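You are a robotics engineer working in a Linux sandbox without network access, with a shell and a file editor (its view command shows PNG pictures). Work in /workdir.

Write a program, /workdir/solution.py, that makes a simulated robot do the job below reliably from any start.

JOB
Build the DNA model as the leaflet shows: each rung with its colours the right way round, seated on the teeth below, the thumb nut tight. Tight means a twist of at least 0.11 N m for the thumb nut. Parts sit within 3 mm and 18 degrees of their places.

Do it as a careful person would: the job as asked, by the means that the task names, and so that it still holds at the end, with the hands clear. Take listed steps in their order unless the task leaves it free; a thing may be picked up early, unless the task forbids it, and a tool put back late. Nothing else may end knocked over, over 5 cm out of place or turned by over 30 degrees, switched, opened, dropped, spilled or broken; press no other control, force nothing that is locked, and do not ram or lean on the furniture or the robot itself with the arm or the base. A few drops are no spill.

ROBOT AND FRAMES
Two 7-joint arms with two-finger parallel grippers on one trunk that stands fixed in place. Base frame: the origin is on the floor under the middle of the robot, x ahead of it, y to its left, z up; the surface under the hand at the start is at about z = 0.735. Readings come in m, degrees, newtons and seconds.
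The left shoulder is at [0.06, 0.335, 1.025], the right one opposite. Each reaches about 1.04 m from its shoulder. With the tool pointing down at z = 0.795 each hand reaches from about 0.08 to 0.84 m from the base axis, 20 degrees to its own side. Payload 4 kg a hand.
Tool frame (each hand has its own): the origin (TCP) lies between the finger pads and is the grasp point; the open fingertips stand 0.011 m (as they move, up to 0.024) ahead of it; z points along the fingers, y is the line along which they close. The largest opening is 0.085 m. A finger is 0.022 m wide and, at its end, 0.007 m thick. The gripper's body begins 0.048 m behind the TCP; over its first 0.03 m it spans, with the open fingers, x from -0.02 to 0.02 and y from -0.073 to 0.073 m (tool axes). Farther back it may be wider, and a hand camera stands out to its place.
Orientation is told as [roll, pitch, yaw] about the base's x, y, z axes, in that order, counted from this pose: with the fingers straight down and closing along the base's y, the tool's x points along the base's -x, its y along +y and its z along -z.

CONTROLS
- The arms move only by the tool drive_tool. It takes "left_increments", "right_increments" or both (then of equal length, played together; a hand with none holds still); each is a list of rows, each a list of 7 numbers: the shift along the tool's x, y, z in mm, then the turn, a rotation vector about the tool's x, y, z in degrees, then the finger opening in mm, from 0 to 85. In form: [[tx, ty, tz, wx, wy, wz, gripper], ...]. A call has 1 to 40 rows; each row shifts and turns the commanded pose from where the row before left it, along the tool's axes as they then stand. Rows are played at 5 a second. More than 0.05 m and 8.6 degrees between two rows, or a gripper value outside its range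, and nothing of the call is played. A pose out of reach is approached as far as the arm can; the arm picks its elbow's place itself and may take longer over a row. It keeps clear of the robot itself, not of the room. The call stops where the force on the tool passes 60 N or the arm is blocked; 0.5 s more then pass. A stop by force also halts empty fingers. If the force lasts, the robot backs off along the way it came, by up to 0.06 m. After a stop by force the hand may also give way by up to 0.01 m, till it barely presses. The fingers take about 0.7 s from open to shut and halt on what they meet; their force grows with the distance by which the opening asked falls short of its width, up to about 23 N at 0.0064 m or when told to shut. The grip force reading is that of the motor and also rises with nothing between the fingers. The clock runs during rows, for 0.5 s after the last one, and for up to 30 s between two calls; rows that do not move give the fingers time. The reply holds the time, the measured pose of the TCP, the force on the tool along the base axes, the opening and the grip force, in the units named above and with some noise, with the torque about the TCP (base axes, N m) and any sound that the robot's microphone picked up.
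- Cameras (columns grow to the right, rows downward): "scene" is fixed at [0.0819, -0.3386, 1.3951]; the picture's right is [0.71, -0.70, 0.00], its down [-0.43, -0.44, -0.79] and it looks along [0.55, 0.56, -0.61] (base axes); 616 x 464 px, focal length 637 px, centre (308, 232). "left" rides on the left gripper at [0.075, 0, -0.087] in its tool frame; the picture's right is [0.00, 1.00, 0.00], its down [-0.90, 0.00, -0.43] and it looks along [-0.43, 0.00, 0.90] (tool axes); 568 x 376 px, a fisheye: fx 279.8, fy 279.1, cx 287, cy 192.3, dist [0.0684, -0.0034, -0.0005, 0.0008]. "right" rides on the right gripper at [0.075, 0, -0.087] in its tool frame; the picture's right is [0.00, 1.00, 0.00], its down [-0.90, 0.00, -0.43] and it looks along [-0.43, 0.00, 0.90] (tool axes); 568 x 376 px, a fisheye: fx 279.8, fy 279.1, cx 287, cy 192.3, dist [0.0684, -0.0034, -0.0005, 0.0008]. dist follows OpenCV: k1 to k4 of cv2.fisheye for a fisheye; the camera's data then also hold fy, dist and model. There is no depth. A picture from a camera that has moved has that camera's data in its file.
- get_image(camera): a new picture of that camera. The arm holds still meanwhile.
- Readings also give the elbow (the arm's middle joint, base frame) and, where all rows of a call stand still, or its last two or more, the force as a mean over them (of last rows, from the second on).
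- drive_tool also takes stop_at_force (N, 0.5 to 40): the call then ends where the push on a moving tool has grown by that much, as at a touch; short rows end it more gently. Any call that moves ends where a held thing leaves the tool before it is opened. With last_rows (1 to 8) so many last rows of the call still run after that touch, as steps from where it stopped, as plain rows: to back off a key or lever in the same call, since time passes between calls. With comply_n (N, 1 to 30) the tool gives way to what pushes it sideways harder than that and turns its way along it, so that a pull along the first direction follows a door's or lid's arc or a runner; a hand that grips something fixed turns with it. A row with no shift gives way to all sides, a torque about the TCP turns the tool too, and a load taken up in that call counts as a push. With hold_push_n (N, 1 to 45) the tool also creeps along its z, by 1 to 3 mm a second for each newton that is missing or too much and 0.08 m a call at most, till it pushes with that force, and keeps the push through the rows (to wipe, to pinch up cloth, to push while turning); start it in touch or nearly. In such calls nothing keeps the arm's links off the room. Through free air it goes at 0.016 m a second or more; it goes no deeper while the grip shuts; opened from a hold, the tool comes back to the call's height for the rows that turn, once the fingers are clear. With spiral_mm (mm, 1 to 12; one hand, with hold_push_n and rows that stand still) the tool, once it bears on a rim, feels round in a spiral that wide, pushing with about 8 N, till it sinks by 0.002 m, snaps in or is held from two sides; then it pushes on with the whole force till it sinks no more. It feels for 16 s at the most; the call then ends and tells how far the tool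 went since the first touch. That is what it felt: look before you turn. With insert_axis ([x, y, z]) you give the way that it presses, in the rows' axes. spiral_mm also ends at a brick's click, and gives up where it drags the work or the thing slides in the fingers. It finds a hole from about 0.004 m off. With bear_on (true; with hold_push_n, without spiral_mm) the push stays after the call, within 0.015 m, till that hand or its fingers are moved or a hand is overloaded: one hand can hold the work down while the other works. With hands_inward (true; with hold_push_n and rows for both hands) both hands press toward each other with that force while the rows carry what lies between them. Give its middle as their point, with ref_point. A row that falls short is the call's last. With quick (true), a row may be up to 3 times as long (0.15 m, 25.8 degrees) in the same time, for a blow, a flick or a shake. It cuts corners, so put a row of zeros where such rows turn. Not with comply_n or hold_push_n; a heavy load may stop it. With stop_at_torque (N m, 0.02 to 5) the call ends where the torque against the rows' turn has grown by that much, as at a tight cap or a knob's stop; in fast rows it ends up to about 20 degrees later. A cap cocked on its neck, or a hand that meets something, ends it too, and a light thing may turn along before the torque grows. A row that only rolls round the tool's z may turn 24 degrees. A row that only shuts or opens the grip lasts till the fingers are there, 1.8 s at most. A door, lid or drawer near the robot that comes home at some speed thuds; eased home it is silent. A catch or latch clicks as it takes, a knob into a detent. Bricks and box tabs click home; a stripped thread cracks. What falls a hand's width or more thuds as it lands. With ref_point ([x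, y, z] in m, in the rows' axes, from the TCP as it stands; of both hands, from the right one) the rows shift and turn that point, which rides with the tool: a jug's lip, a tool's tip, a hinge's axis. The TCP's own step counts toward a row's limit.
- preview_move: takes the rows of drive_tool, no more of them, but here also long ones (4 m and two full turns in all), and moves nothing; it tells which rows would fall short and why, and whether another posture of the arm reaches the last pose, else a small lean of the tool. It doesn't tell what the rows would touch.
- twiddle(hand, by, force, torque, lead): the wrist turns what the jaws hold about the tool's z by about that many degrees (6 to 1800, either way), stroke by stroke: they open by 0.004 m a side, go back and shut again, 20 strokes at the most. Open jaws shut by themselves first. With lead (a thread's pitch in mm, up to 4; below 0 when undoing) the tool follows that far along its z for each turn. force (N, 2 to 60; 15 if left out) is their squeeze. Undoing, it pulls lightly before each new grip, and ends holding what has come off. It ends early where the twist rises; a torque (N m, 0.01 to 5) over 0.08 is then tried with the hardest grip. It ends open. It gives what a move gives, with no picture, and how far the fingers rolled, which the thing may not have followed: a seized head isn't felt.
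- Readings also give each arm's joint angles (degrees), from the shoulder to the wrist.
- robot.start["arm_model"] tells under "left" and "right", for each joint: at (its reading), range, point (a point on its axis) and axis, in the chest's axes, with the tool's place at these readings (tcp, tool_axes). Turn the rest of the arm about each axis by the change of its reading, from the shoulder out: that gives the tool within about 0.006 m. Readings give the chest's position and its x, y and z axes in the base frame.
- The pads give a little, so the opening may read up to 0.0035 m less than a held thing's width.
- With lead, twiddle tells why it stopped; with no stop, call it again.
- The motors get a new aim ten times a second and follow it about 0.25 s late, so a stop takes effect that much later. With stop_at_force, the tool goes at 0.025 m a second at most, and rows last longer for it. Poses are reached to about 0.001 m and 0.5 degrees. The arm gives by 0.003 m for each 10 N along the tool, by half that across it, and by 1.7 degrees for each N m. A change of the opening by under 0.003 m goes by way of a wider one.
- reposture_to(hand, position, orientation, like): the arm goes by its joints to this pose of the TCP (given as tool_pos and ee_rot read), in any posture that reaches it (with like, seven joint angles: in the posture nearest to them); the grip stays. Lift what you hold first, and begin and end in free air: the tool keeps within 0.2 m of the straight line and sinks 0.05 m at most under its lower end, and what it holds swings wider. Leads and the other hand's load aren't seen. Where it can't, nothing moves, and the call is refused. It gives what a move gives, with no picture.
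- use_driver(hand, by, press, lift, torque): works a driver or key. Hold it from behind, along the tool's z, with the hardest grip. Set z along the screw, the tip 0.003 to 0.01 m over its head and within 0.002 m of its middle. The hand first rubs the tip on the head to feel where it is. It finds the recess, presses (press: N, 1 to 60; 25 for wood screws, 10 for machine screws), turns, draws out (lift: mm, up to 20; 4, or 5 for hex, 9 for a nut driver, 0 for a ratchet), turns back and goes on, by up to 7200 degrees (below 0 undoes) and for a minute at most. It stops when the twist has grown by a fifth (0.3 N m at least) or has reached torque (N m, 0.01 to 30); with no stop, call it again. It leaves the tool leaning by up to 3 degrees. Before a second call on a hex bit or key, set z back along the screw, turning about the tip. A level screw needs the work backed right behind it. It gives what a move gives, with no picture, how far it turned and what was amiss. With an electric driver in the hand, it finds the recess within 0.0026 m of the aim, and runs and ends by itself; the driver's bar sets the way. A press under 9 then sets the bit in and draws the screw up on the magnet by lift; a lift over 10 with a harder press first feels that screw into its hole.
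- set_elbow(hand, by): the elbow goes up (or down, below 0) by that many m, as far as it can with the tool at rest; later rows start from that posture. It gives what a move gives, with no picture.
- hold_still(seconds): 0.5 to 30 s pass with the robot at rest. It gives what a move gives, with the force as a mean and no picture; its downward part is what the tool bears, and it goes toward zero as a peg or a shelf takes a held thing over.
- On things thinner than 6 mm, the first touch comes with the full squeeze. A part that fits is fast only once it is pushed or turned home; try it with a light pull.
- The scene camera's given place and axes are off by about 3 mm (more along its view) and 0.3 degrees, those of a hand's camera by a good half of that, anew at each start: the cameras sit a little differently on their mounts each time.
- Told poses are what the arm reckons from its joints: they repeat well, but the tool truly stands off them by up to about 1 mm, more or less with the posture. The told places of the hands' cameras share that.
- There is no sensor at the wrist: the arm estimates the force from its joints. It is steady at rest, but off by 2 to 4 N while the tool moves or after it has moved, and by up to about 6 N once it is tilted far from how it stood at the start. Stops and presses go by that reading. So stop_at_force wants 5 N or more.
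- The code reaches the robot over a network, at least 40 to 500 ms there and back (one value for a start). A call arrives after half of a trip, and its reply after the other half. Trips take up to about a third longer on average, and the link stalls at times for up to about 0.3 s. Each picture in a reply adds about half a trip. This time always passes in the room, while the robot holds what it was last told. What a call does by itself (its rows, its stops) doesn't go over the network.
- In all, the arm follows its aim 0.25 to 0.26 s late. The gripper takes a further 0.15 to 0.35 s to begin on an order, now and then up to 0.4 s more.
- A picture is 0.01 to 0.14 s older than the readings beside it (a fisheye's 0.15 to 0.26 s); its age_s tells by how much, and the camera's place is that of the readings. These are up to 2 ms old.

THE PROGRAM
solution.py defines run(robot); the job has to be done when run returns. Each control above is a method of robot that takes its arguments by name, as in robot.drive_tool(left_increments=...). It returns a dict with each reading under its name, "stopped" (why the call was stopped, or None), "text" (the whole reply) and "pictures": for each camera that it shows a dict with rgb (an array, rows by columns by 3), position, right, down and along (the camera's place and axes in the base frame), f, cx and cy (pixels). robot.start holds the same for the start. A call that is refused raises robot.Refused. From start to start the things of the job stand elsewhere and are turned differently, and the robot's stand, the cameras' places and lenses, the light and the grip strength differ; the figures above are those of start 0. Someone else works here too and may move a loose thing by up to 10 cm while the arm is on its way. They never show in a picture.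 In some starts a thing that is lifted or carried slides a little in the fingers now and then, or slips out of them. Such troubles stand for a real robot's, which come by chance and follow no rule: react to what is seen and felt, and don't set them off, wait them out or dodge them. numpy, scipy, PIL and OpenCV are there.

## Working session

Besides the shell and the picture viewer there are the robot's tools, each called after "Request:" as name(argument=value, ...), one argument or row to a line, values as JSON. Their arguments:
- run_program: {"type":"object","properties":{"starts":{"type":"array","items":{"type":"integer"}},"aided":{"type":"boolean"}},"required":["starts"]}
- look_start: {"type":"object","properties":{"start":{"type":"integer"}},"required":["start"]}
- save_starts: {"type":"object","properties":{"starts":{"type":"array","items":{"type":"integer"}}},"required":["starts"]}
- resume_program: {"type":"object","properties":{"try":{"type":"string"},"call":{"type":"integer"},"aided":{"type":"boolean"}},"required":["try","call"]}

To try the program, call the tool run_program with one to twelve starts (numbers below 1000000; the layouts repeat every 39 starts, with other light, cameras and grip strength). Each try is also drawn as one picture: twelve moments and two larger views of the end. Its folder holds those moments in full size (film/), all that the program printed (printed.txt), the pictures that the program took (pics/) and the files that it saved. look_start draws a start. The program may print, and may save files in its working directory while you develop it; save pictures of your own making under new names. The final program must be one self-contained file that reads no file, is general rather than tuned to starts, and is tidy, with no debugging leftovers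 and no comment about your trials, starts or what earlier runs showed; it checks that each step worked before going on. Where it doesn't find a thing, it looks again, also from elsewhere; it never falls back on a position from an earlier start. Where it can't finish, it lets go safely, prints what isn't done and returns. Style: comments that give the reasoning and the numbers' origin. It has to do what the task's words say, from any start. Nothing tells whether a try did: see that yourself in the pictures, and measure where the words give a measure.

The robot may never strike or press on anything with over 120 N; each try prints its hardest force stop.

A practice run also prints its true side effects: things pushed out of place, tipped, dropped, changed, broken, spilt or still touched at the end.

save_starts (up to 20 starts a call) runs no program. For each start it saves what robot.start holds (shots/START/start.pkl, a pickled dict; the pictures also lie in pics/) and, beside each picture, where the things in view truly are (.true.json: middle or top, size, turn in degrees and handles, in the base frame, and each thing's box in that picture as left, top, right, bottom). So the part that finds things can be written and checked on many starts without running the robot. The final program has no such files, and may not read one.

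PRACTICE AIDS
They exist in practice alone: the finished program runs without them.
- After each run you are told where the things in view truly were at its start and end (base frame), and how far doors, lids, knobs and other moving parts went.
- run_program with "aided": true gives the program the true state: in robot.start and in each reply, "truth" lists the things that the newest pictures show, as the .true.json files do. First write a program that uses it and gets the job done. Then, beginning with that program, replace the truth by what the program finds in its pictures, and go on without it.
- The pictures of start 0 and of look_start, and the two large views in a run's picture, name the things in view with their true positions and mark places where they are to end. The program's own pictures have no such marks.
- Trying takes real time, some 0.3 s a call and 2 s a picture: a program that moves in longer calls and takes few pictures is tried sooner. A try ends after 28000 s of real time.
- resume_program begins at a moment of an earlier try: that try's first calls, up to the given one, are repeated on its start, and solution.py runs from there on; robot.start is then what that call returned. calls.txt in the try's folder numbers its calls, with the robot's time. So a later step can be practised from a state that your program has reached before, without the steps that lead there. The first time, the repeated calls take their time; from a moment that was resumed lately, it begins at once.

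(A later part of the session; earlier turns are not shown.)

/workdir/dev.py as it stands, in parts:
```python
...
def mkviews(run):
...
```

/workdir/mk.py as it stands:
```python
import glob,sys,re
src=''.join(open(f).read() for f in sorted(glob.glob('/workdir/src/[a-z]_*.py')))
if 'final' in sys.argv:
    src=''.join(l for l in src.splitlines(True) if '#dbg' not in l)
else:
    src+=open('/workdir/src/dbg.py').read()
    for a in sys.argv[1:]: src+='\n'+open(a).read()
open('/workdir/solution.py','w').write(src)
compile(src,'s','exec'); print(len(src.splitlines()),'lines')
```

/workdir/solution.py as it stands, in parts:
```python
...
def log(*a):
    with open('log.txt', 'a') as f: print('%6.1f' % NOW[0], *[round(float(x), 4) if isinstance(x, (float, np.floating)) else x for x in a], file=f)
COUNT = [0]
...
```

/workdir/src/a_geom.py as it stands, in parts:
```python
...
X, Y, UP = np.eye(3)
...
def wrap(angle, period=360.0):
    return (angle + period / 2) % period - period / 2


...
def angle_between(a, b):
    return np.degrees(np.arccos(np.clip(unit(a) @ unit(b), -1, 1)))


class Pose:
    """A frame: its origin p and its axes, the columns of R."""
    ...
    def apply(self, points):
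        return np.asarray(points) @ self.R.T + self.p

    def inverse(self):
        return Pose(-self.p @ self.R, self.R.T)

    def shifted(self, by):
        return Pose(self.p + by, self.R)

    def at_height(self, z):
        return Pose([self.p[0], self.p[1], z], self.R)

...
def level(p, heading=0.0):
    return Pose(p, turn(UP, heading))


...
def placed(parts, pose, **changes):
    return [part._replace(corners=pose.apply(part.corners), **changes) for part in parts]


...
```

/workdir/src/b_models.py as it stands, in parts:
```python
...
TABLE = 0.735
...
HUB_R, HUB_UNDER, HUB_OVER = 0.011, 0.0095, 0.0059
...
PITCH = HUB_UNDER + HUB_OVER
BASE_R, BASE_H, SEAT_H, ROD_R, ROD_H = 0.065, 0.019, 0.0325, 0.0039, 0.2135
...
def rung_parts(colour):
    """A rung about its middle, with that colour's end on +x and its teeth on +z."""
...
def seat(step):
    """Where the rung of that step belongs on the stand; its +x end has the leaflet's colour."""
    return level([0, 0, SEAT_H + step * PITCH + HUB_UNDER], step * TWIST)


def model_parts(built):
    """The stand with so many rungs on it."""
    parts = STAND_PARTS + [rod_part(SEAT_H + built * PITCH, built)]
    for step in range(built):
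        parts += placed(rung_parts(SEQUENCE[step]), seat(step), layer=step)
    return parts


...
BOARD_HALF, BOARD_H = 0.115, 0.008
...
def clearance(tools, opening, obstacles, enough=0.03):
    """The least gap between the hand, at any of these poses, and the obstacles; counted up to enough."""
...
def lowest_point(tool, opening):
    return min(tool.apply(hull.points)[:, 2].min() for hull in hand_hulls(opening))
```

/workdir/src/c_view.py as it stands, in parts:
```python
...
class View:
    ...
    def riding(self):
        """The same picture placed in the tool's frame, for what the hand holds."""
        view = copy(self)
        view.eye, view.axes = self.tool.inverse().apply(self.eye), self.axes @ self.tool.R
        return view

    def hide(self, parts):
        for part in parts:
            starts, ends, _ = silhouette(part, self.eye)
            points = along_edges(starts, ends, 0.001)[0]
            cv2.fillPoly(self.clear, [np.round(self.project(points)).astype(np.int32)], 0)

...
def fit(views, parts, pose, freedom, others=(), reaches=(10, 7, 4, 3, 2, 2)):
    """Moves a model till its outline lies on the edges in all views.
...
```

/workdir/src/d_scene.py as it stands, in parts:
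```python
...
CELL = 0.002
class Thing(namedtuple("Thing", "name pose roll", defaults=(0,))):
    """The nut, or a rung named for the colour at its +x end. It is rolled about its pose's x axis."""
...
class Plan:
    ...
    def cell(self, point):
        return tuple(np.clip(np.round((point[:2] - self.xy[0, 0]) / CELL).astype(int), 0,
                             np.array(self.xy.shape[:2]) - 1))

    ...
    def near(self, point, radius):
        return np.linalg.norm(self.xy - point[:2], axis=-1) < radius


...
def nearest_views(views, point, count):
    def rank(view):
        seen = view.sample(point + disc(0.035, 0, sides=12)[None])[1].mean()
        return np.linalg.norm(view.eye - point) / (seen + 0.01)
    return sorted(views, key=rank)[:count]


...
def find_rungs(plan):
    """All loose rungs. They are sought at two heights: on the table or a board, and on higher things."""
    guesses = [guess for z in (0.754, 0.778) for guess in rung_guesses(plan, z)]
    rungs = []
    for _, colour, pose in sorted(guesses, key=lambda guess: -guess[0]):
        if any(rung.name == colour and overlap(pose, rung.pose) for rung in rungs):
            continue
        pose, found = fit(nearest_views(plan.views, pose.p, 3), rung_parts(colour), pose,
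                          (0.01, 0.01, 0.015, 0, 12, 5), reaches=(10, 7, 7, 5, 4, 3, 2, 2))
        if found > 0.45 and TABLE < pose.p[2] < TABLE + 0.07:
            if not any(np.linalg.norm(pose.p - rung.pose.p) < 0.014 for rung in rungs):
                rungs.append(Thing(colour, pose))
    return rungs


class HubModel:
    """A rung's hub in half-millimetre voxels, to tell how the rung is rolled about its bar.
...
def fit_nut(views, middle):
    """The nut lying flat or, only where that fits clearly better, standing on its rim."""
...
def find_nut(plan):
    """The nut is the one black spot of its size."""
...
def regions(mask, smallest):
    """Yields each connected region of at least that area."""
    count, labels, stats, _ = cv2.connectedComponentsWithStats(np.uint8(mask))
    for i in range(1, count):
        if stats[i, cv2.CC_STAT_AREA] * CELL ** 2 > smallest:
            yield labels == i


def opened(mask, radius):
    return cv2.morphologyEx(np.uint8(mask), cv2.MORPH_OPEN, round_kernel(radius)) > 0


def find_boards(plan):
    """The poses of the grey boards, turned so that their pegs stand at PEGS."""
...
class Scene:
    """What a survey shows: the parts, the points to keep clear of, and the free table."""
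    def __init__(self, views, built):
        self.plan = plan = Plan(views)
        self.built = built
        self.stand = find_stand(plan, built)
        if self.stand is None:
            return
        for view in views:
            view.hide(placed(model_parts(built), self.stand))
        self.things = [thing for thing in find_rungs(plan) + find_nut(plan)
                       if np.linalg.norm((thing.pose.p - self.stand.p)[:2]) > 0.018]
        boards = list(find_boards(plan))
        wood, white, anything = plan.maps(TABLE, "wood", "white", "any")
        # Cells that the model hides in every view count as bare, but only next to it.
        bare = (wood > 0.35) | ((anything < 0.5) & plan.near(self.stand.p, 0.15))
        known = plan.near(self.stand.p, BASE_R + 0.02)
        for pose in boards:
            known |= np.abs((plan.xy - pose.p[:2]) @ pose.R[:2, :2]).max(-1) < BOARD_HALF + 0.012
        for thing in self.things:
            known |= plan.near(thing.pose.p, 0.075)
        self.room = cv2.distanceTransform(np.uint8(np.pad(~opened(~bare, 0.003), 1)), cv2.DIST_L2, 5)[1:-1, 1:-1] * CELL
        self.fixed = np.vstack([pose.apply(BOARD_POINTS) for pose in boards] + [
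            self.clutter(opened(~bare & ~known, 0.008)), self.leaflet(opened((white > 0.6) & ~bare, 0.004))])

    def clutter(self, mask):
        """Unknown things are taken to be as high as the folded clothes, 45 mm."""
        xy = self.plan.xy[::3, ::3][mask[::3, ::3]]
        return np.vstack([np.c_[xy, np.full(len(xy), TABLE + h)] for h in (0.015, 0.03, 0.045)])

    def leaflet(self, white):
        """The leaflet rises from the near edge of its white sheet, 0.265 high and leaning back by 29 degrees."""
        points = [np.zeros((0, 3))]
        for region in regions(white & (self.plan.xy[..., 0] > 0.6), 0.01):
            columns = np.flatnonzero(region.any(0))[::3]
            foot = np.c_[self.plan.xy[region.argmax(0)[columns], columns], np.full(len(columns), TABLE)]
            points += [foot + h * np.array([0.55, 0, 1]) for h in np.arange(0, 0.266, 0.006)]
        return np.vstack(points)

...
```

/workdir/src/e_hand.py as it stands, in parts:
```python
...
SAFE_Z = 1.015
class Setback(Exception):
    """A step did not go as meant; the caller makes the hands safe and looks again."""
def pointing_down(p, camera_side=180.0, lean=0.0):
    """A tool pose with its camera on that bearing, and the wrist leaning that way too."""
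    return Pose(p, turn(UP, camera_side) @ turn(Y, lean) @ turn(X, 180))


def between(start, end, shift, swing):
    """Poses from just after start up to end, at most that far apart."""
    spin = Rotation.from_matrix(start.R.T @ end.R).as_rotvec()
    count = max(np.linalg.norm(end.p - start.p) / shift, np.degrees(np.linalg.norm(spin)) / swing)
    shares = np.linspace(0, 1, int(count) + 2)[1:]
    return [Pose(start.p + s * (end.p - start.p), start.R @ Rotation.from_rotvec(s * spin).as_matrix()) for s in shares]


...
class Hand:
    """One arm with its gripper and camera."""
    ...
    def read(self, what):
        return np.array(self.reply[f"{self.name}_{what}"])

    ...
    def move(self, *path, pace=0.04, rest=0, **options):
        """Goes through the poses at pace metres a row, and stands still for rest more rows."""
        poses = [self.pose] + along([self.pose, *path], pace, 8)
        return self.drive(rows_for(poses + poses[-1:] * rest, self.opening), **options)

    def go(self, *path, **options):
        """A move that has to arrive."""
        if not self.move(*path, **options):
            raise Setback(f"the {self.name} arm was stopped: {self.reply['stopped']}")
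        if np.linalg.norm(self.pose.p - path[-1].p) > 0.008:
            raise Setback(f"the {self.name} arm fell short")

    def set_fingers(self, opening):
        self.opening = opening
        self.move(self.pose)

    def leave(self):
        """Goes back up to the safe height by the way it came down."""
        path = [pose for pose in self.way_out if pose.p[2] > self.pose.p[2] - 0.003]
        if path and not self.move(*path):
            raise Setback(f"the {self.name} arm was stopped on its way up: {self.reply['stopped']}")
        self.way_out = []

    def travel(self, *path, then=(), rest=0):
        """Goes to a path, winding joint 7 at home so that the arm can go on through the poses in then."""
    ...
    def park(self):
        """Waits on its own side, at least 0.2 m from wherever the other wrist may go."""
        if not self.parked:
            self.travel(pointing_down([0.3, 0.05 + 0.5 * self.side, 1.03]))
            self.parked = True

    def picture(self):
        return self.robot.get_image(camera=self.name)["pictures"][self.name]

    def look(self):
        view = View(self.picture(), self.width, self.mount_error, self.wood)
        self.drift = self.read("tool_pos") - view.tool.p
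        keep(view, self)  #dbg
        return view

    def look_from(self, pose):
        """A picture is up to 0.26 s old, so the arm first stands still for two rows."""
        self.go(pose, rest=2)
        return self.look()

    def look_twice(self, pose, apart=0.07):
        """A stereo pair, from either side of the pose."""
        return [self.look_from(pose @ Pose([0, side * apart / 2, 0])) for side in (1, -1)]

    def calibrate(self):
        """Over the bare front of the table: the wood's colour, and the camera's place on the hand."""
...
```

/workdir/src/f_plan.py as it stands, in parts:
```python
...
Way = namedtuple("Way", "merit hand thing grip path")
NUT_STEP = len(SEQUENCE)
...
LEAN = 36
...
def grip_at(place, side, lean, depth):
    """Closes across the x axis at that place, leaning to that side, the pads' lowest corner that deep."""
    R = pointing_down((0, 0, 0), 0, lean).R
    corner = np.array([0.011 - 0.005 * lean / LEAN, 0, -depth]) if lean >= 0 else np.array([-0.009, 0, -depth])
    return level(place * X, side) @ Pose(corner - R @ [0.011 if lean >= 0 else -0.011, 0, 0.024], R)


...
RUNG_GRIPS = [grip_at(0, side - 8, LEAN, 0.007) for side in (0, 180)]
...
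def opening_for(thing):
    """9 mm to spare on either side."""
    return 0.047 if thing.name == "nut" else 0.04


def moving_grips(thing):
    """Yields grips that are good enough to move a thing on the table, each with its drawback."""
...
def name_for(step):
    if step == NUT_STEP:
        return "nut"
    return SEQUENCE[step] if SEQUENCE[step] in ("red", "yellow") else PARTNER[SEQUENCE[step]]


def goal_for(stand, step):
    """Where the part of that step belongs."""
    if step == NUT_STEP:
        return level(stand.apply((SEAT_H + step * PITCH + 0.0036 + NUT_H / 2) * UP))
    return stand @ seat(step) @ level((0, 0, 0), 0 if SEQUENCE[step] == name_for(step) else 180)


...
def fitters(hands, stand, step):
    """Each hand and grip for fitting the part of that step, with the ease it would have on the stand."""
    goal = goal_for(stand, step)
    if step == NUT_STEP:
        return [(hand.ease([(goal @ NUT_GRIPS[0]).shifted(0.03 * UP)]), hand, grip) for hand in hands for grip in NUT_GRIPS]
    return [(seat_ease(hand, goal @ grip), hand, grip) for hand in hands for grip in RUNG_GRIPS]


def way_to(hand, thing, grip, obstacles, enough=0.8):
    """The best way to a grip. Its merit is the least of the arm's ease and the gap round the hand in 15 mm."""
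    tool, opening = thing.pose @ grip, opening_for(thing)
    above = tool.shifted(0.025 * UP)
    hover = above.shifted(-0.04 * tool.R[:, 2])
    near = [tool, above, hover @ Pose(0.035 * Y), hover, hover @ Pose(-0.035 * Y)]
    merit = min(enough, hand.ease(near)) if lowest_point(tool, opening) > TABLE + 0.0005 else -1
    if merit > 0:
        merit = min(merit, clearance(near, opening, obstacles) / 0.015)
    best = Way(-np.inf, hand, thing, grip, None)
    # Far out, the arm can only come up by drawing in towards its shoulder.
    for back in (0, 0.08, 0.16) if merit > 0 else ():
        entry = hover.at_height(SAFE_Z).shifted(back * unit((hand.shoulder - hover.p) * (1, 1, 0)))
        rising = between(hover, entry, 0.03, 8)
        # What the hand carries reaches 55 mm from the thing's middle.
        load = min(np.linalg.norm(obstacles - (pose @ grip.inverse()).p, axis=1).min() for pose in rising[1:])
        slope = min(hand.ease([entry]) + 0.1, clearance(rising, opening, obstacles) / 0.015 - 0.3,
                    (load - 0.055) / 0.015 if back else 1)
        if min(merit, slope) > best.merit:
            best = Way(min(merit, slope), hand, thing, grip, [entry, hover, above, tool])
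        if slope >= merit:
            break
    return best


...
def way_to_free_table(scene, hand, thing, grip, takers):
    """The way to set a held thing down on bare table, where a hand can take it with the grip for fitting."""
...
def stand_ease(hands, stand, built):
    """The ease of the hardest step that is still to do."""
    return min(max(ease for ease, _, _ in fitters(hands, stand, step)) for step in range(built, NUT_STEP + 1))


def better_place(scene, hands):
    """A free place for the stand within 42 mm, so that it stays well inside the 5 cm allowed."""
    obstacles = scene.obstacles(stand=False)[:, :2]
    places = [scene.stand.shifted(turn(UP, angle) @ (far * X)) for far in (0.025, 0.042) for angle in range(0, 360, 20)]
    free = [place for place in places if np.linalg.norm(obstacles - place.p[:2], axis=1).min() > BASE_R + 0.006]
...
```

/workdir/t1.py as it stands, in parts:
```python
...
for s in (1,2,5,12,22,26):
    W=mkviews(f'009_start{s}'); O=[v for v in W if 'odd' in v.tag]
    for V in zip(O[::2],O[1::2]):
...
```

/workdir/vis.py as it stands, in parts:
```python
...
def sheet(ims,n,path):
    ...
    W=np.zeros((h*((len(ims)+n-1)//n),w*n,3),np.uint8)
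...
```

```bash
cd /workdir && cat > src/dbg.py <<'E'


import pickle, time
np.set_printoptions(precision=4, suppress=True, linewidth=200)
NOW = [0.0]
def log(*a):
    with open('log.txt', 'a') as f: print('%6.1f' % NOW[0], *[round(float(x), 4) if isinstance(x, (float, np.floating)) else x for x in a], file=f)
COUNT = [0]
def keep(view, hand):
    COUNT[0] += 1
    with open('views.pkl', 'ab') as f:
        pickle.dump(dict(n=COUNT[0], t=NOW[0], lens={k: v for k, v in view.lens.items() if k != 'rgb'}, sum=int(np.asarray(view.lens['rgb']).sum()), opening=hand.width, err=hand.mount_error, wood=hand.wood, hand=hand.name, reading=hand.read('tool_pos'), truth=TRUTH[0]), f)
TRUTH = [None]
def eul(P): return np.r_[P.p * 1000, Rotation.from_matrix(P.R).as_euler('xyz', degrees=True)].round(1).tolist()
def true_near(p):
    if not TRUTH[0]: return ''
    t = min(TRUTH[0], key=lambda t: np.linalg.norm(np.array(t['centre']) - p))
    return 'TRUE %s d=%s yaw %s tilt %s' % (t['name'][:9], ((p - t['centre']) * 1000).round(1).tolist(), t.get('yaw'), t.get('tilt'))
E
python - <<'E'
p='/workdir/src/e_hand.py'; s=open(p).read()
s=s.replace('''        return self.robot.get_image(camera=self.name)["pictures"][self.name]
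''','''        reply = self.robot.get_image(camera=self.name); TRUTH[0] = reply.get("truth"); return reply["pictures"][self.name]  #dbg
        return self.robot.get_image(camera=self.name)["pictures"][self.name]
''')
open(p,'w').write(s)
E
cat > src/g_job.py <<'E'


# ---------------------------------------------------------------- the job

ROD_TOP = TABLE + ROD_H
# The bore takes the rod from 1.3 mm off. The aim is least sure along the bar, so that is tried first.
POKES = 0.0017 * np.array([(0, 0, 0), (1, 0, 0), (-1, 0, 0), (0, 0.9, 0), (0, -0.9, 0), (2, 0, 0), (-2, 0, 0)])


class Job:
    """Works in rounds. Each begins with a fresh look at the table, so nothing rests on where things once were."""

    def __init__(self, robot):
        self.hands = [Hand(robot, "left"), Hand(robot, "right")]
        self.hub_model = HubModel()
        self.built = 0
        self.scene = None
        self.stand_moved = False
        self.tried = []
        self.load = None
        self.on_rod = False

    # ------------------------------------------------------------ looking

    def survey(self):
        """Each hand looks over its half of the table; if parts are missing, it looks from more places."""
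        views = []
        for stations in (((0.38, 0.27, 0), (0.6, 0.27, 12)), ((0.3, 0.05, 0), (0.55, 0.05, 12), (0.58, 0.43, 20))):
            for hand in self.hands:
                self.clear_for(hand)
                for i, (x, y, lean) in enumerate(stations):
                    pose = pointing_down([x, 0.12 + y * hand.side, 1.03], 180, lean)
                    (hand.go if i else hand.travel)(pose, rest=2)
                    views.append(hand.look())
            scene = Scene(views, self.built)
            log("survey", COUNT[0], scene.stand and eul(scene.stand), scene.stand and "".join(t.name[0] for t in scene.things))  #dbg
            if scene.stand is not None and len(scene.things) >= NUT_STEP + 1 - self.built:
                break
        if scene.stand is None:
            raise Setback("the stand is not to be seen")
        self.scene = scene

    def clear_for(self, hand):
        for other in self.hands:
            if other is not hand:
                other.park()

    def examine(self, way):
        """Looks closely at the thing that the way leads to, and returns it as it really lies."""
        thing, views = way.thing, way.hand.look_twice(way.path[1])
        for view in views:
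            view.hide(placed(model_parts(self.built), self.scene.stand))
        if thing.name == "nut":
            thing, found = fit_nut(views, thing.pose.p)
        else:
            pose, found = fit(views, thing.parts, thing.pose, (0.004, 0.004, 0.004, 0, 6, 4))
            thing = thing._replace(pose=pose, roll=self.hub_model.roll(views, thing._replace(pose=pose)))
            pose, found = fit(views, thing.parts, pose, (0.002, 0.002, 0.002, 0, 3, 2), reaches=(4, 3, 2, 2))
            thing = thing._replace(pose=pose)
        log("examine", COUNT[0], thing.name, eul(thing.pose), thing.roll, round(found, 2), ((thing.pose.p - way.thing.pose.p) * 1000).round(1), true_near(thing.pose.p))  #dbg
        if found < 0.5:
            raise Setback("a part is no longer where it was")
        return thing

    def in_hand(self, views):
        """The load as it sits in the tool's frame."""
        _, thing, grip = self.load
        pose, found = fit([view.riding() for view in views], thing.parts, grip.inverse(),
                          (0.002, 0.0005, 0.001, 0.5, 4, 4))
        log("in hand", COUNT[0], eul(grip @ pose), round(found, 2), true_near((views[-1].tool @ pose).p))  #dbg
        return pose, found

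    # ------------------------------------------------------------ taking and setting down

    def choose(self, things, takers):
        """The best way to one of these things: with the grip for fitting if it can be had, else to move it."""
        def ways(thing, hand, grips):
            obstacles = self.scene.obstacles(but=thing)
            for grip, drawback in grips:
                way = way_to(hand, thing, grip, obstacles)
                if way.merit > 0:
                    tool = way.path[-1]
                    repeats = sum(np.linalg.norm(tool.p - old.p) < 0.005 and np.abs(tool.R - old.R).max() < 0.1
                                  for old in self.tried)
                    yield way._replace(merit=min(way.merit, 0.8 - drawback) - 0.3 * repeats - drawback)

        options = [(way.merit, way, True) for thing in things if thing.upright
                   for hand, grip in takers for way in ways(thing, hand, [(grip, 0)])]
        if not any(merit > 0.15 for merit, _, _ in options):
            options += [(way.merit - 0.5, way, False) for thing in things
                        for hand in self.hands for way in ways(thing, hand, moving_grips(thing))]
        if not options:
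            raise Setback("no hand can get at the next part")
        return max(options, key=lambda option: option[0])[1:]

    def take(self, things, takers):
        """Picks up one of the things; tells whether the grip is the one for fitting it."""
        way, direct = self.choose(things, takers)
        for _ in range(3):
            log("way", way.hand.name, "direct" if direct else "FERRY", round(way.merit, 2), eul(way.thing.pose), eul(way.grip))  #dbg
            hand, grip = way.hand, way.grip
            self.clear_for(hand)
            self.tried.append(way.path[-1])
            hand.opening = opening_for(way.thing)
            hand.travel(*way.path[:2], then=way.path[2:])
            thing = self.examine(way)
            self.tried.pop()
            self.scene.things = [thing if other is way.thing else other for other in self.scene.things]
            way, direct = self.choose([thing], takers)
            if way.hand is hand and angle_between(way.path[-1].R[:, 0], hand.pose.R[:, 0]) < 30:
                break
        else:
            raise Setback("the part looks different from every side")
        self.tried.append(way.path[-1])
        self.close_on(way)
        return direct

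    def close_on(self, way):
        hand, (entry, hover, above, tool) = way.hand, way.path
        hand.way_out = [above, hover, entry]
        hand.go(hover, above, pace=0.02)
        hand.go(tool.shifted(0.006 * UP), pace=0.005, stop_at_force=14)
        hand.go(tool, pace=0.003)
        hand.set_fingers(0)
        log("closed", hand.width, hand.read("grip_force"), eul(tool.inverse() @ hand.pose), hand.read("force"))  #dbg
        if not hand.holding:
            raise Setback("the fingers closed on nothing")
        self.load = hand, way.thing, way.grip

    def lift(self):
        hand = self.load[0]
        hand.go(hand.way_out[0], pace=0.006)
        hand.leave()
        if not hand.holding:
            raise Setback("the part slipped out")

    def set_down(self, takers):
        """Sets the load on free table, the right way up as far as one turn of the hand can do that."""
        hand, thing, grip = self.load
        self.scene.things = [other for other in self.scene.things if other is not thing]
        if thing.name != "nut" and not thing.upright:
            view = hand.look_from(hand.pose)
            roll = self.hub_model.roll([view.riding()], thing._replace(pose=self.in_hand([view])[0]))
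            log("roll in hand", roll, "was", thing.roll)  #dbg
            # The squeeze can turn a bar onto its nearest flat, but no farther.
            if abs(wrap(roll - thing.roll)) < 45:
                thing = thing._replace(roll=roll)
        entry, hover, above, tool = way_to_free_table(self.scene, hand, thing, grip, takers).path
        log("set down", eul(tool @ grip.inverse()), eul(tool))  #dbg
        hand.travel(entry, hover, above, then=[tool])
        hand.go(tool.shifted(0.008 * UP), pace=0.006)
        hand.move(tool, pace=0.002, stop_at_force=8)
        log("down", eul(tool.inverse() @ hand.pose), hand.read("force"))  #dbg
        self.load = None
        hand.set_fingers(hand.width + 0.014)
        hand.go(hand.pose @ Pose(-0.025 * UP), pace=0.006)

    # ------------------------------------------------------------ at the rod

    def sight(self):
        """Over the rod: where the load has to go, and how it sits in the hand."""
        hand, thing, grip = self.load
        over = (goal_for(self.scene.stand, self.built) @ grip).at_height(SAFE_Z - 0.02)
        views = hand.look_twice(over, apart=0.08)
        held, found = self.in_hand(views)
        slid = grip @ held
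        if not hand.holding or found < 0.4 or np.linalg.norm(slid.p) > 0.004 or slid.tilt > 8:
            raise Setback("the part has slid in the fingers")
        for view in views:
            view.hide(placed(thing.parts, view.tool @ held))
        return goal_for(self.find_rod(views), self.built), held

    def find_rod(self, views):
        """The stand's pose, with its place taken from the top of the rod, where it matters."""
        parts = model_parts(self.built)
        stand, found = fit(views, parts, self.scene.stand, (0.004, 0.004, 0.001, 0.3, 0.3, 3))
        top = [part for part in parts if part.corners[:, 2].max() > ROD_H - 0.04]
        rod, clear = fit(views, top, stand, (0.001, 0.001, 0.001, 0, 0, 0), reaches=(3, 2, 2))
        log("rod", COUNT[0], eul(stand), round(found, 2), (rod.apply(ROD_H * UP) * 1000).round(1), round(clear, 2))  #dbg
        if found < 0.4:
            raise Setback("the stand is no longer where it was")
        self.scene.stand = level(rod.apply(ROD_H * UP) - ROD_H * UP, stand.heading)
        return self.scene.stand

    def come_down_to(self, hand, tool):
        """The arm sticks by up to 0.7 mm when it reverses, so the aim is trimmed in steps that all go down."""
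        for height in (0.007, 0.003, 0):
            hand.go(tool.shifted(height * UP), pace=0.01)

    def thread(self):
        """Puts the held rung on the rod and lowers it onto its seat."""
        hand, _, grip = self.load
        seated = goal_for(self.scene.stand, self.built) @ grip
        hand.travel(seated.at_height(SAFE_Z), then=[seated])
        for _ in range(2):
            goal, held = self.sight()
            rod_top = self.scene.stand.p[2] + ROD_H
            for poke in POKES:
                tool = (goal @ Pose(poke)).at_height(rod_top + HUB_UNDER + 0.002) @ held.inverse()
                self.come_down_to(hand, tool)
                start = hand.pose
                # Landing on the rod's end, the arm gives 3 mm for each 10 N: 6 mm of travel press with 20 N.
                self.on_rod = True
                hand.move(start.shifted(-0.008 * UP), pace=0.002, rest=1)
                log("poke", poke * 1000, ((start.p - tool.p) * 1000).round(1), ((hand.pose.p - start.p) * 1000).round(1), hand.read("force"))  #dbg
                if not hand.holding:
                    raise Setback("the rung slipped out")
                if start.p[2] - hand.pose.p[2] > 0.0065:
                    return self.lower(hand, (goal @ Pose(poke)) @ held.inverse())
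                hand.go(hand.pose.shifted(0.014 * UP), pace=0.01)
                self.on_rod = False
        raise Setback("the rung does not go on the rod")

    def lower(self, hand, seated):
        """Slides the held rung down the rod, trimming the line as it goes, and lets go on the seat."""
        for pose in between(hand.pose, seated.shifted(0.008 * UP), 0.045, 8):
            hand.go(pose, pace=0.012)
        hand.go(seated.shifted(-0.0005 * UP), pace=0.002, rest=1)
        log("seated", ((hand.pose.p - seated.p) * 1000).round(1), hand.read("force"))  #dbg
        self.load = None
        hand.set_fingers(0.04)
        above = seated.shifted(0.025 * UP)
        hover = above.shifted(-0.04 * seated.R[:, 2])
        hand.way_out = [above, hover, hover.at_height(max(SAFE_Z, hover.p[2]))]
        hand.go(above, hover, pace=0.015)
        return hand

    def check_seat(self, takers, hand=None):
        """Looks at the newest rung. If it rides on the teeth or is turned, takes it again and reseats it."""
        for _ in range(4):
            goal = Thing(name_for(self.built), goal_for(self.scene.stand, self.built))
            if hand is None:
                hand, grip = takers[0]
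                self.clear_for(hand)
                hand.opening = 0.04
                hand.travel(*way_at_rod(hand, goal, grip).path[:2])
            views = hand.look_twice(hand.pose)
            rung = self.top_rung(views, goal)
            if rung is None:
                self.on_rod = False
                raise Setback("the rung is not on the rod")
            off = goal_for(self.scene.stand, self.built).inverse() @ rung.pose
            log("check", COUNT[0], eul(off), true_near(rung.pose.p))  #dbg
            # A rung that rides on the teeth stands 3.6 mm high.
            if off.p[2] < 0.0017 and abs(off.heading) < 9:
                self.built += 1
                self.on_rod = False
                return
            hand = self.reseat(rung, goal)
        raise Setback("the rung does not seat")

    def top_rung(self, views, goal):
        """The rung over the finished ones, at whatever heading it has; None if there is none."""
        below = placed(model_parts(self.built), self.scene.stand, colour=None)
        parts = [part._replace(layer=self.built) for part in goal.parts]
        fits = []
        for angle in (0, *range(15, 360, 15)):
            fits.append(fit(views, parts, goal.pose @ level((0, 0, 0), angle), (0.002, 0.002, 0.003, 0.5, 1, 8), below))
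            if fits[0][1] > 0.7:
                break
        pose, found = max(fits, key=lambda pair: pair[1])
        log("top", round(found, 2), len(fits))  #dbg
        if found < 0.5 or pose.p[2] < goal.pose.p[2] - PITCH / 2:
            return None
        for view in views:
            view.hide(placed(parts, pose))
        self.find_rod(views)
        return goal._replace(pose=pose)

    def reseat(self, rung, goal):
        """Lifts the newest rung off the teeth, turns it towards its heading as far as a hand can, and lowers it."""
        swing = wrap(goal.pose.heading - rung.pose.heading)
        for share in (1, 0.5, 0.25):
            end = level(goal.pose.p, rung.pose.heading + share * swing)
            sweep = [rung.pose] + between(rung.pose, end, 1, 15)
            ease, hand, grip = max(((hand.ease([pose @ grip for pose in sweep]), hand, grip)
                                    for hand in self.hands for grip in RUNG_GRIPS), key=lambda option: option[0])
            if ease > 0:
                break
        way = way_at_rod(hand, rung, grip)
        self.clear_for(hand)
        hand.opening = 0.04
        hand.travel(*way.path[:2], then=way.path[2:])
        self.close_on(way)
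        hand.go(*[pose.at_height(goal.pose.p[2] + 0.009) @ grip for pose in sweep], pace=0.005)
        return self.lower(hand, end @ grip)

    def move_stand(self):
        """Carries the stand by the top of its rod, 5 mm above the table, to where the arms reach all round it."""
        self.stand_moved = True
        stand, place = self.scene.stand, better_place(self.scene, self.hands)
        log("move stand", eul(stand), eul(place), stand_ease(self.hands, stand, self.built), stand_ease(self.hands, place, self.built))  #dbg
        if place is stand:
            return
        grips = [grip_at(0, side, LEAN, 0.018) for side in range(0, 360, 15)]
        top = Thing("rod", level(stand.apply(ROD_H * UP)))
        _, hand, grip = max(((hand.ease(way_at_rod(hand, top, grip).path), hand, grip)
                             for hand in self.hands for grip in grips), key=lambda option: option[0])
        self.clear_for(hand)
        hand.opening = 0.04
        path = way_at_rod(hand, top, grip).path
        hand.travel(*path[:2], then=path[2:])
        stand = self.find_rod(hand.look_twice(path[1]))
        way = way_at_rod(hand, top._replace(pose=level(stand.apply(ROD_H * UP))), grip)
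        self.close_on(way)
        self.load = None
        start = hand.pose
        end = start.shifted((place.p - stand.p) * (1, 1, 0))
        hand.go(start.shifted(0.005 * UP), end.shifted(0.005 * UP), end, pace=0.004, rest=2)
        hand.set_fingers(0.04)
        hand.way_out = [end.shifted(0.06 * UP)]

    def screw_on(self):
        raise Setback("nut")

    # ------------------------------------------------------------ rounds

    def takers(self):
        """The hands and grips that can fit the next part with ease, or else the one that comes nearest."""
        options = sorted(fitters(self.hands, self.scene.stand, self.built), key=lambda option: -option[0])
        return [(hand, grip) for ease, hand, grip in options if ease >= min(0.15, options[0][0])]

    def advance(self):
        """One round: fits the next part, or does one thing that has to come before that."""
        if self.on_rod:
            return self.check_seat(self.takers())
        self.survey()
        if not self.stand_moved and stand_ease(self.hands, self.scene.stand, self.built) < 0.05:
            return self.move_stand()
        takers = self.takers()
        things = [thing for thing in self.scene.things if thing.name == name_for(self.built)]
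        if not things:
            raise Setback("the next part is not to be seen")
        direct = self.take(things, takers)
        self.lift()
        if not direct:
            self.set_down(takers)
        elif self.built == NUT_STEP:
            self.screw_on()
        else:
            self.check_seat(takers, self.thread())

    def make_safe(self):
        """Puts down what is held, and brings both hands up empty."""
        load = self.load
        try:
            if load and load[0].holding and not self.on_rod:
                load[0].leave()
                self.set_down(self.takers())
        finally:
            self.load = None
            for hand in self.hands:
                if hand.opening == 0:
                    hand.set_fingers(0.047)
                hand.leave()

    def build(self):
        """Gives each step ten rounds; returns what stood in the way if it had to give up."""
        for hand in self.hands:
            hand.calibrate()
        rounds, trouble = 0, "the part could not be brought into a good grip"
        while self.built <= NUT_STEP and rounds < 10:
            built = self.built
            log("=== step", built, "round", rounds, "cpu", round(time.process_time()))  #dbg
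            try:
                self.advance()
            except Setback as setback:
                trouble = str(setback)
                log("SETBACK", trouble)  #dbg
                if trouble == "nut": return trouble  #dbg
                self.make_safe()
            rounds = rounds + 1 if self.built == built else 0
            if self.built > built:
                self.tried = []
        return trouble


def run(robot):
    job = Job(robot)
    trouble = job.build()
    if job.built <= NUT_STEP:
        print(f"Not done: {job.built} of {NUT_STEP} rungs are on and the nut is not tight, because {trouble}.")
E
cat >> src/f_plan.py <<'E'


def way_at_rod(hand, thing, grip):
    """The way to a grip on the stand, where nothing else is near."""
    tool = thing.pose @ grip
    above = tool.shifted(0.025 * UP)
    hover = above.shifted(-0.04 * tool.R[:, 2])
    return Way(0, hand, thing, grip, [hover.at_height(max(SAFE_Z, hover.p[2])), hover, above, tool])
E
python mk.py
cat > t5.py <<'E'
from dev import *
exec(open('src/dbg.py').read().replace("open('log.txt', 'a')","open('/dev/null','a')"))
import sys
class R: pass
for s in (1,2,5,12,22,26):
    V=[v for v in mkviews(f'009_start{s}') if 'survey' in v.tag]
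    rb=R(); rb.start=truth.start(s); J=Job(rb)
    t0=time.time(); sc=J.scene=Scene(V,0); t1=time.time()
    print(s,'%.1f'%(t1-t0),''.join(t.name[0] for t in sc.things),len(sc.fixed),'standease %.2f'%stand_ease(J.hands,sc.stand,0))
    for step in range(12):
        J.built=step; sc.built=min(step,11); tk=J.takers(); t1=time.time()
        th=[t for t in sc.things if t.name==name_for(step)]
        if not th: print('none'); continue
        try:
            w,d=J.choose(th,tk); o=f'{w.hand.name[0]}{"" if d else "F"}{w.merit:.2f}'
            if not d: w2=way_to_free_table(sc,w.hand,w.thing,w.grip,tk); o+=f'>{w2.merit:.2f}'
            sc.things=[t for t in sc.things if t is not w.thing]
        except Setback as e: o=str(e)
        print(o+'(%.0fs)'%(time.time()-t1),end=' ')
    print()
    if s in (2,26):
        im=np.dstack([np.clip(sc.room/0.1,0,1)*200]*3).astype(np.uint8)
        for p in sc.fixed: im[sc.plan.cell(p)]=(min(255,int((p[2]-.735)*3000)),0,255)
        Image.fromarray(im[::-1,::-1]).save(f'v/room{s}.png')
sheet([np.array(Image.open(f'v/room{s}.png')) for s in (2,26)],2,'v/a.png')
E
python t5.py
```

```text
1437 lines
1 5.3 rrryyyyyrrrn 40364 standease 0.15
lF0.80>0.80(5s) l0.64(0s) l0.68(0s) l0.28(0s) lF0.79>0.80(2s) rF0.77>0.80(3s) lF0.51>0.70(1s) r0.67(0s) rF0.56>0.70(1s) lF-0.07>0.80(0s) no hand can get at the next part(0s) rF0.49>0.80(1s) 
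2 5.4 ryyrrryyyrrn 39584 standease -0.02
l0.80(0s) l0.70(0s) r0.68(0s) l0.66(0s) l0.58(0s) l0.65(0s) l0.04(1s) r0.52(0s) rF0.78>0.80(2s) lF0.51>0.71(0s) rF0.27>0.53(2s) rF0.02>0.79(0s) 
5 5.1 rryryyyryrrn 43439 standease -0.02
l0.68(0s) l0.70(0s) l0.20(0s) l0.67(0s) l0.33(0s) r0.69(0s) lF0.56>0.78(2s) rF0.75>0.77(3s) lF0.74>0.80(2s) l0.02(1s) rF0.56>0.78(1s) rF0.58>0.80(1s) 
12 5.5 ryyrryryyrrn 41423 standease 0.37
r0.69(0s) lF0.80>0.80(3s) l0.65(0s) l0.80(0s) lF0.72>0.80(2s) there is no free place on the table(2s) lF0.52>0.80(1s) l0.18(0s) rF0.34>0.80(2s) l0.03(0s) rF0.27>0.80(1s) r0.59(0s) 
22 5.7 rrryyrryyryn 39578 standease 0.59
r0.80(0s) lF0.75>0.80(3s) l0.80(0s) l0.69(0s) l0.66(0s) r0.45(0s) lF0.68>0.80(2s) l0.59(0s) l0.21(0s) l0.11(1s) rF0.75>0.78(1s) r0.65(0s) 
26 4.6 rrrryyryyryn 42299 standease 0.21
l0.72(0s) l0.65(0s) r0.52(0s) l0.17(0s) lF0.78>0.80(2s) l0.38(0s) l0.39(0s) r0.75(0s) r0.29(0s) lF0.60>0.80(1s) rF0.23>0.71(0s) rF0.76>0.80(1s) 
```

View /workdir/v/a.png

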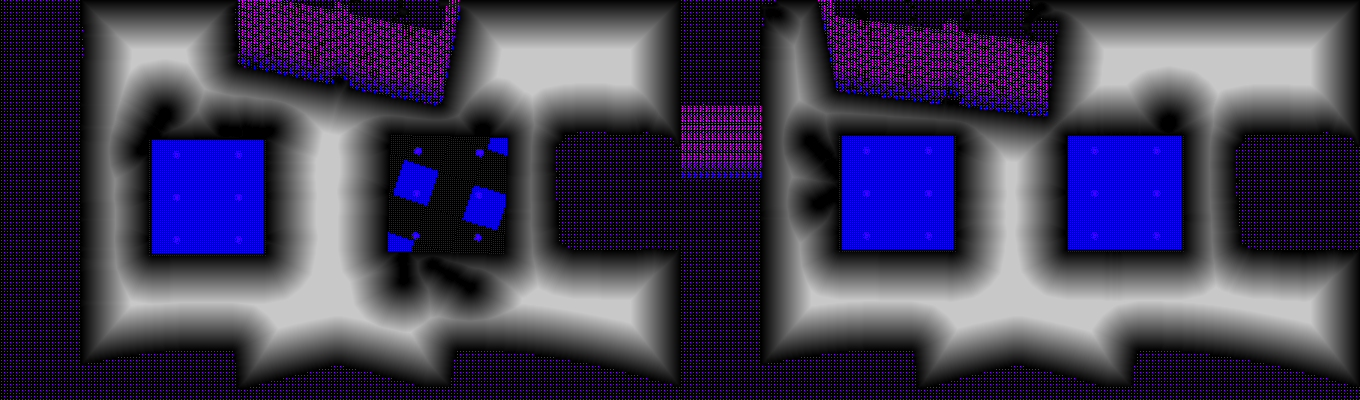

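```bash
cd /workdir && cat > t6.py <<'E'
from dev import *
exec(open('src/dbg.py').read().replace("open('log.txt', 'a')","open('/dev/null','a')"))
class R: pass
for s,bad in ((1,10),(12,5)):
    V=[v for v in mkviews(f'009_start{s}') if 'survey' in v.tag]
    rb=R(); rb.start=truth.start(s); J=Job(rb)
    sc=J.scene=Scene(V,0)
    for step in range(bad+1):
        J.built=step; sc.built=min(step,11); tk=J.takers()
        th=[t for t in sc.things if t.name==name_for(step)]
        if step==bad: break
        w,d=J.choose(th,tk); sc.things=[t for t in sc.things if t is not w.thing]
    print(s,eul(sc.stand),[eul(t.pose) for t in th],[(h.name,eul(g)) for h,g in tk])
    if s==1:
        t=th[0]; ob=sc.obstacles(but=t)
        for h in J.hands:
            for g,d in moving_grips(t):
                tool=t.pose@g; e=h.ease([tool])
                if e>0: print(h.name,eul(g),'%.2f %.1f %.1f'%(e,1000*clearance([tool],0.04,ob),1000*(lowest_point(tool,0.04)-TABLE)))
    else:
        w,d=J.choose(th,tk); print(w.hand.name,eul(w.thing.pose),eul(w.grip))
E
python t6.py | cut -c1-330 | head -40
```

```text
1 [651.5, 139.4, 735.0, 0.0, 0.0, 175.4] [[442.7, 454.3, 736.7, -0.0, -2.2, 78.4]] [('left', [11.1, -1.6, 18.9, 180.0, 36.0, -8.0])]
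left [-23.5, 0.0, 18.0, 180.0, 0.0, 0.0] 0.94 -3.2 -4.8
left [-18.0, 0.0, 20.2, 180.0, 18.0, 0.0] 1.03 -3.2 -3.4
left [-12.3, 0.0, 19.9, 180.0, 36.0, 0.0] 1.60 -3.1 -2.6
left [-28.1, 0.0, 20.0, 180.0, -15.0, 0.0] 0.89 -3.2 -4.0
left [23.5, -0.0, 18.0, 180.0, 0.0, 180.0] 0.99 -2.7 -3.0
left [18.0, -0.0, 20.2, 180.0, 18.0, 180.0] 0.96 -2.7 -2.0
left [12.3, -0.0, 19.9, 180.0, 36.0, 180.0] 0.82 -2.4 -1.1
left [28.1, -0.0, 20.0, 180.0, -15.0, 180.0] 1.15 -3.1 -1.7
left [23.5, 0.0, 18.0, 180.0, 0.0, 0.0] 0.99 -2.7 -3.0
left [29.0, 0.0, 20.2, 180.0, 18.0, 0.0] 1.23 -3.1 -1.5
left [34.7, 0.0, 19.9, 180.0, 36.0, 0.0] 1.87 -3.1 -0.8
left [18.9, 0.0, 20.0, 180.0, -15.0, 0.0] 1.01 -2.7 -2.2
left [-23.5, -0.0, 18.0, 180.0, 0.0, 180.0] 0.94 -3.2 -4.8
left [-29.0, 0.0, 20.2, 180.0, 18.0, 180.0] 0.86 -3.2 -3.8
left [-34.7, 0.0, 19.9, 180.0, 36.0, 180.0] 0.83 -3.2 -2.9
left [-18.9, -0.0, 20.0, 180.0, -15.0, 180.0] 0.97 -3.2 -3.5
left [-42.0, 0.0, 18.0, 180.0, 0.0, 0.0] 0.92 -2.9 -5.5
left [-36.5, 0.0, 20.2, 180.0, 18.0, 0.0] 0.96 -2.4 -4.1
left [-30.8, 0.0, 19.9, 180.0, 36.0, 0.0] 1.49 -2.6 -3.4
left [-46.6, 0.0, 20.0, 180.0, -15.0, 0.0] 0.86 -1.6 -4.7
left [42.0, -0.0, 18.0, 180.0, 0.0, 180.0] 1.02 -2.3 -2.3
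left [36.5, -0.0, 20.2, 180.0, 18.0, 180.0] 1.02 -2.3 -1.3
left [30.8, -0.0, 19.9, 180.0, 36.0, 180.0] 0.83 -3.1 -0.4
left [46.6, -0.0, 20.0, 180.0, -15.0, 180.0] 1.23 -2.3 -1.0
left [42.0, 0.0, 18.0, 180.0, 0.0, 0.0] 1.02 -2.3 -2.3
left [47.5, 0.0, 20.2, 180.0, 18.0, 0.0] 1.31 -2.3 -0.8
left [53.2, 0.0, 19.9, 180.0, 36.0, 0.0] 1.84 -1.2 -0.1
left [37.4, 0.0, 20.0, 180.0, -15.0, 0.0] 1.08 -2.3 -1.4
left [-42.0, 0.0, 18.0, 180.0, 0.0, 180.0] 0.92 -2.9 -5.5
left [-47.5, 0.0, 20.2, 180.0, 18.0, 180.0] 0.83 -1.6 -4.5
left [-53.2, 0.0, 19.9, 180.0, 36.0, 180.0] 0.85 -1.6 -3.6
left [-37.4, 0.0, 20.0, 180.0, -15.0, 180.0] 0.90 -2.4 -4.2
left [0.0, 0.0, 18.0, 180.0, 0.0, 0.0] 0.96 -2.6 -3.9
left [5.5, 0.0, 20.2, 180.0, 18.0, 0.0] 1.13 -2.6 -2.5
left [11.2, 0.0, 19.9, 180.0, 36.0, 0.0] 1.73 -2.6 -1.7
left [-4.6, 0.0, 20.0, 180.0, -15.0, 0.0] 0.95 -3.3 -3.1
left [-0.0, -0.0, 18.0, 180.0, 0.0, 180.0] 0.96 -2.6 -3.9
left [-5.5, -0.0, 20.2, 180.0, 18.0, 180.0] 0.90 -3.3 -2.9
left [-11.2, -0.0, 19.9, 180.0, 36.0, 180.0] 0.82 -3.3 -2.0
```

```bash
cd /workdir && python - <<'E'
p='src/d_scene.py'; s=open(p).read()
s=s.replace('''        pose, found = fit(nearest_views(plan.views, pose.p, 3), rung_parts(colour), pose,
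                          (0.01, 0.01, 0.015, 0, 12, 5), reaches=(10, 7, 7, 5, 4, 3, 2, 2))
        if found > 0.45 and TABLE < pose.p[2] < TABLE + 0.07:
''','''        views = nearest_views(plan.views, pose.p, 3)
        pose, found = fit(views, rung_parts(colour), pose, (0.01, 0.01, 0.015, 0, 12, 5), reaches=(10, 7, 7, 5, 4, 3, 2, 2))
        if pose.p[2] < TABLE + HUB_UNDER:
            pose, found = fit(views, rung_parts(colour), pose.at_height(TABLE + HUB_UNDER), (0.01, 0.01, 0.001, 0, 3, 5))
        if found > 0.45 and pose.p[2] < TABLE + 0.07:
''')
s=s.replace('''        self.things = [thing for thing in find_rungs(plan) + find_nut(plan)
                       if np.linalg.norm((thing.pose.p - self.stand.p)[:2]) > 0.018]
        boards = list(find_boards(plan))
''','''        self.boards = boards = list(find_boards(plan))
        self.things = [self.resting(thing) for thing in find_rungs(plan) + find_nut(plan)
                       if np.linalg.norm((thing.pose.p - self.stand.p)[:2]) > 0.018]
''')
s=s.replace('''self.clutter(opened(~bare & ~known, 0.008)), self.leaflet(opened((white > 0.6) & ~bare, 0.004))])
''','''self.clutter(opened(~bare & ~known & (anything > 0.5), 0.008)),
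            self.leaflet(opened((white > 0.6) & ~bare, 0.004))])

    def resting(self, thing):
        """The thing, raised where its measured height would sink it into the table or a board."""
        points = thing.points
        floor = np.full(len(points), TABLE)
        for pose in self.boards:
            floor[np.abs(pose.inverse().apply(points)[:, :2]).max(1) < BOARD_HALF - 0.005] += BOARD_H
        return thing._replace(pose=thing.pose.shifted(max(0, (floor - points[:, 2]).max() - 0.0005) * UP))
''')
s=s.replace('''        points = [np.zeros((0, 3))]
        for region in regions(white & (self.plan.xy[..., 0] > 0.6), 0.01):
''','''        points = [np.zeros((0, 3))]
        for region in sorted(regions(white & (self.plan.xy[..., 0] > 0.6), 0.01), key=np.sum)[-2:]:
''')
open(p,'w').write(s)
p='src/g_job.py'; s=open(p).read()
s=s.replace('''            raise Setback("a part is no longer where it was")
        return thing
''','''            raise Setback("a part is no longer where it was")
        return self.scene.resting(thing)
''').replace("((0.38, 0.27, 0), (0.6, 0.27, 12))","((0.35, 0.27, 0), (0.58, 0.27, 12))")
open(p,'w').write(s)
E
sed -i 's/sorted(regions(white & (self.plan.xy\[..., 0\] > 0.6), 0.01), key=np.sum)\[-2:\]/regions(white \& self.plan.near(np.array([0.95, 0.15]), 0.42), 0.01)/' src/d_scene.py; grep -n "for region in" src/d_scene.py
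python t5.py; python mk.py
```

```text
241:    for region in regions(opened(board > 0.4, 0.004), 0.02):
290:        for region in regions(white & self.plan.near(np.array([0.95, 0.15]), 0.42), 0.01):
1 5.4 rrryyyyyrrrn 31046 standease 0.15
lF0.80>0.80(4s) l0.64(0s) l0.68(0s) l0.29(0s) l0.25(0s) rF0.77>0.80(2s) l0.36(0s) r0.67(0s) rF0.56>0.70(1s) lF0.51>0.80(1s) lF0.04>0.74(0s) rF0.49>0.80(1s) 
2 5.6 ryyrrryyyrrn 31784 standease -0.02
l0.80(0s) l0.70(0s) r0.68(0s) l0.66(0s) l0.58(0s) l0.65(0s) l0.04(1s) r0.52(0s) rF0.78>0.80(2s) lF0.51>0.71(0s) rF0.28>0.53(1s) lF0.40>0.80(0s) 
5 5.2 rryryyyryrrn 34124 standease -0.02
l0.68(0s) l0.70(0s) l0.20(0s) l0.67(0s) l0.34(0s) r0.69(0s) lF0.56>0.78(1s) rF0.75>0.77(2s) lF0.74>0.80(1s) l0.02(1s) rF0.56>0.78(1s) rF0.58>0.80(1s) 
12 5.5 ryyrryryyrrn 32408 standease 0.37
r0.69(0s) lF0.80>0.80(3s) l0.65(0s) l0.80(0s) lF0.72>0.80(2s) there is no free place on the table(2s) lF0.52>0.80(1s) l0.18(0s) rF0.42>0.80(2s) l0.03(0s) rF0.27>0.80(1s) r0.59(0s) 
22 6.1 rrryyrryyryn 31673 standease 0.59
r0.80(0s) lF0.75>0.80(3s) l0.80(0s) l0.69(0s) l0.66(0s) r0.45(0s) lF0.68>0.80(2s) l0.59(0s) l0.21(0s) l0.11(1s) rF0.75>0.78(1s) r0.65(0s) 
26 5.4 rrrryyryyryn 33236 standease 0.21
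l0.72(0s) l0.65(0s) r0.52(0s) l0.17(0s) lF0.78>0.80(2s) l0.38(0s) l0.39(0s) r0.75(0s) r0.29(0s) lF0.61>0.80(1s) rF0.26>0.71(0s) rF0.76>0.80(1s) 
1448 lines
```

```bash
cd /workdir && python - <<'E'
p='src/d_scene.py'; s=open(p).read()
s=s.replace('''        self.room = cv2.distanceTransform(np.uint8(np.pad(~opened(~bare, 0.003), 1)), cv2.DIST_L2, 5)[1:-1, 1:-1] * CELL
''','''        free = ~opened(~bare, 0.003) & ~plan.near(self.stand.p, BASE_R + 0.01)
        self.room = cv2.distanceTransform(np.uint8(np.pad(free, 1)), cv2.DIST_L2, 5)[1:-1, 1:-1] * CELL
''')
open(p,'w').write(s)
p='src/f_plan.py'; s=open(p).read()
s=s.replace("merit = min(merit, clearance(near, opening, obstacles) / 0.015)","merit = min(merit, (clearance(near, opening, obstacles) - 0.001) / 0.012)")
s=s.replace("the gap round the hand in 15 mm","the spare gap round the hand in 12 mm")
open(p,'w').write(s)
E
python t5.py | grep -v stand; python mk.py
```

```text
rF0.80>0.70(5s) l0.72(0s) l0.77(0s) l0.28(0s) l0.23(0s) lF0.80>0.80(2s) l0.36(0s) r0.76(0s) rF0.56>0.70(1s) lF0.51>0.80(1s) lF0.01>0.80(0s) rF0.54>0.80(1s) 
l0.80(0s) l0.74(0s) r0.74(0s) l0.80(0s) l0.64(0s) l0.73(0s) lF0.53>0.78(1s) r0.52(0s) rF0.80>0.80(2s) lF0.03>0.71(0s) rF0.28>0.63(2s) lF0.43>0.73(0s) 
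l0.77(0s) l0.79(0s) l0.20(0s) l0.76(0s) l0.34(0s) r0.69(0s) lF0.56>0.78(1s) lF0.80>0.80(2s) rF0.75>0.77(2s) l0.02(1s) rF0.56>0.78(1s) rF0.64>0.80(1s) 
r0.69(0s) lF0.80>0.80(3s) l0.73(0s) l0.80(0s) lF0.80>0.80(1s) rF0.68>0.18(2s) lF0.56>0.80(1s) rF0.48>0.80(1s) rF0.30>0.76(1s) lF0.24>0.80(1s) no hand can get at the next part(0s) r0.65(0s) 
r0.80(0s) lF0.80>0.80(3s) l0.80(0s) l0.75(0s) l0.74(0s) r0.48(0s) lF0.75>0.80(1s) l0.66(0s) l0.18(0s) l0.11(0s) rF0.79>0.80(1s) r0.65(0s) 
l0.80(0s) l0.73(0s) r0.52(0s) lF0.80>0.80(2s) lF0.80>0.80(2s) l0.38(0s) lF0.74>0.80(1s) r0.80(0s) r0.29(0s) lF0.68>0.80(1s) rF0.25>0.71(0s) rF0.76>0.80(0s) 
1449 lines
```

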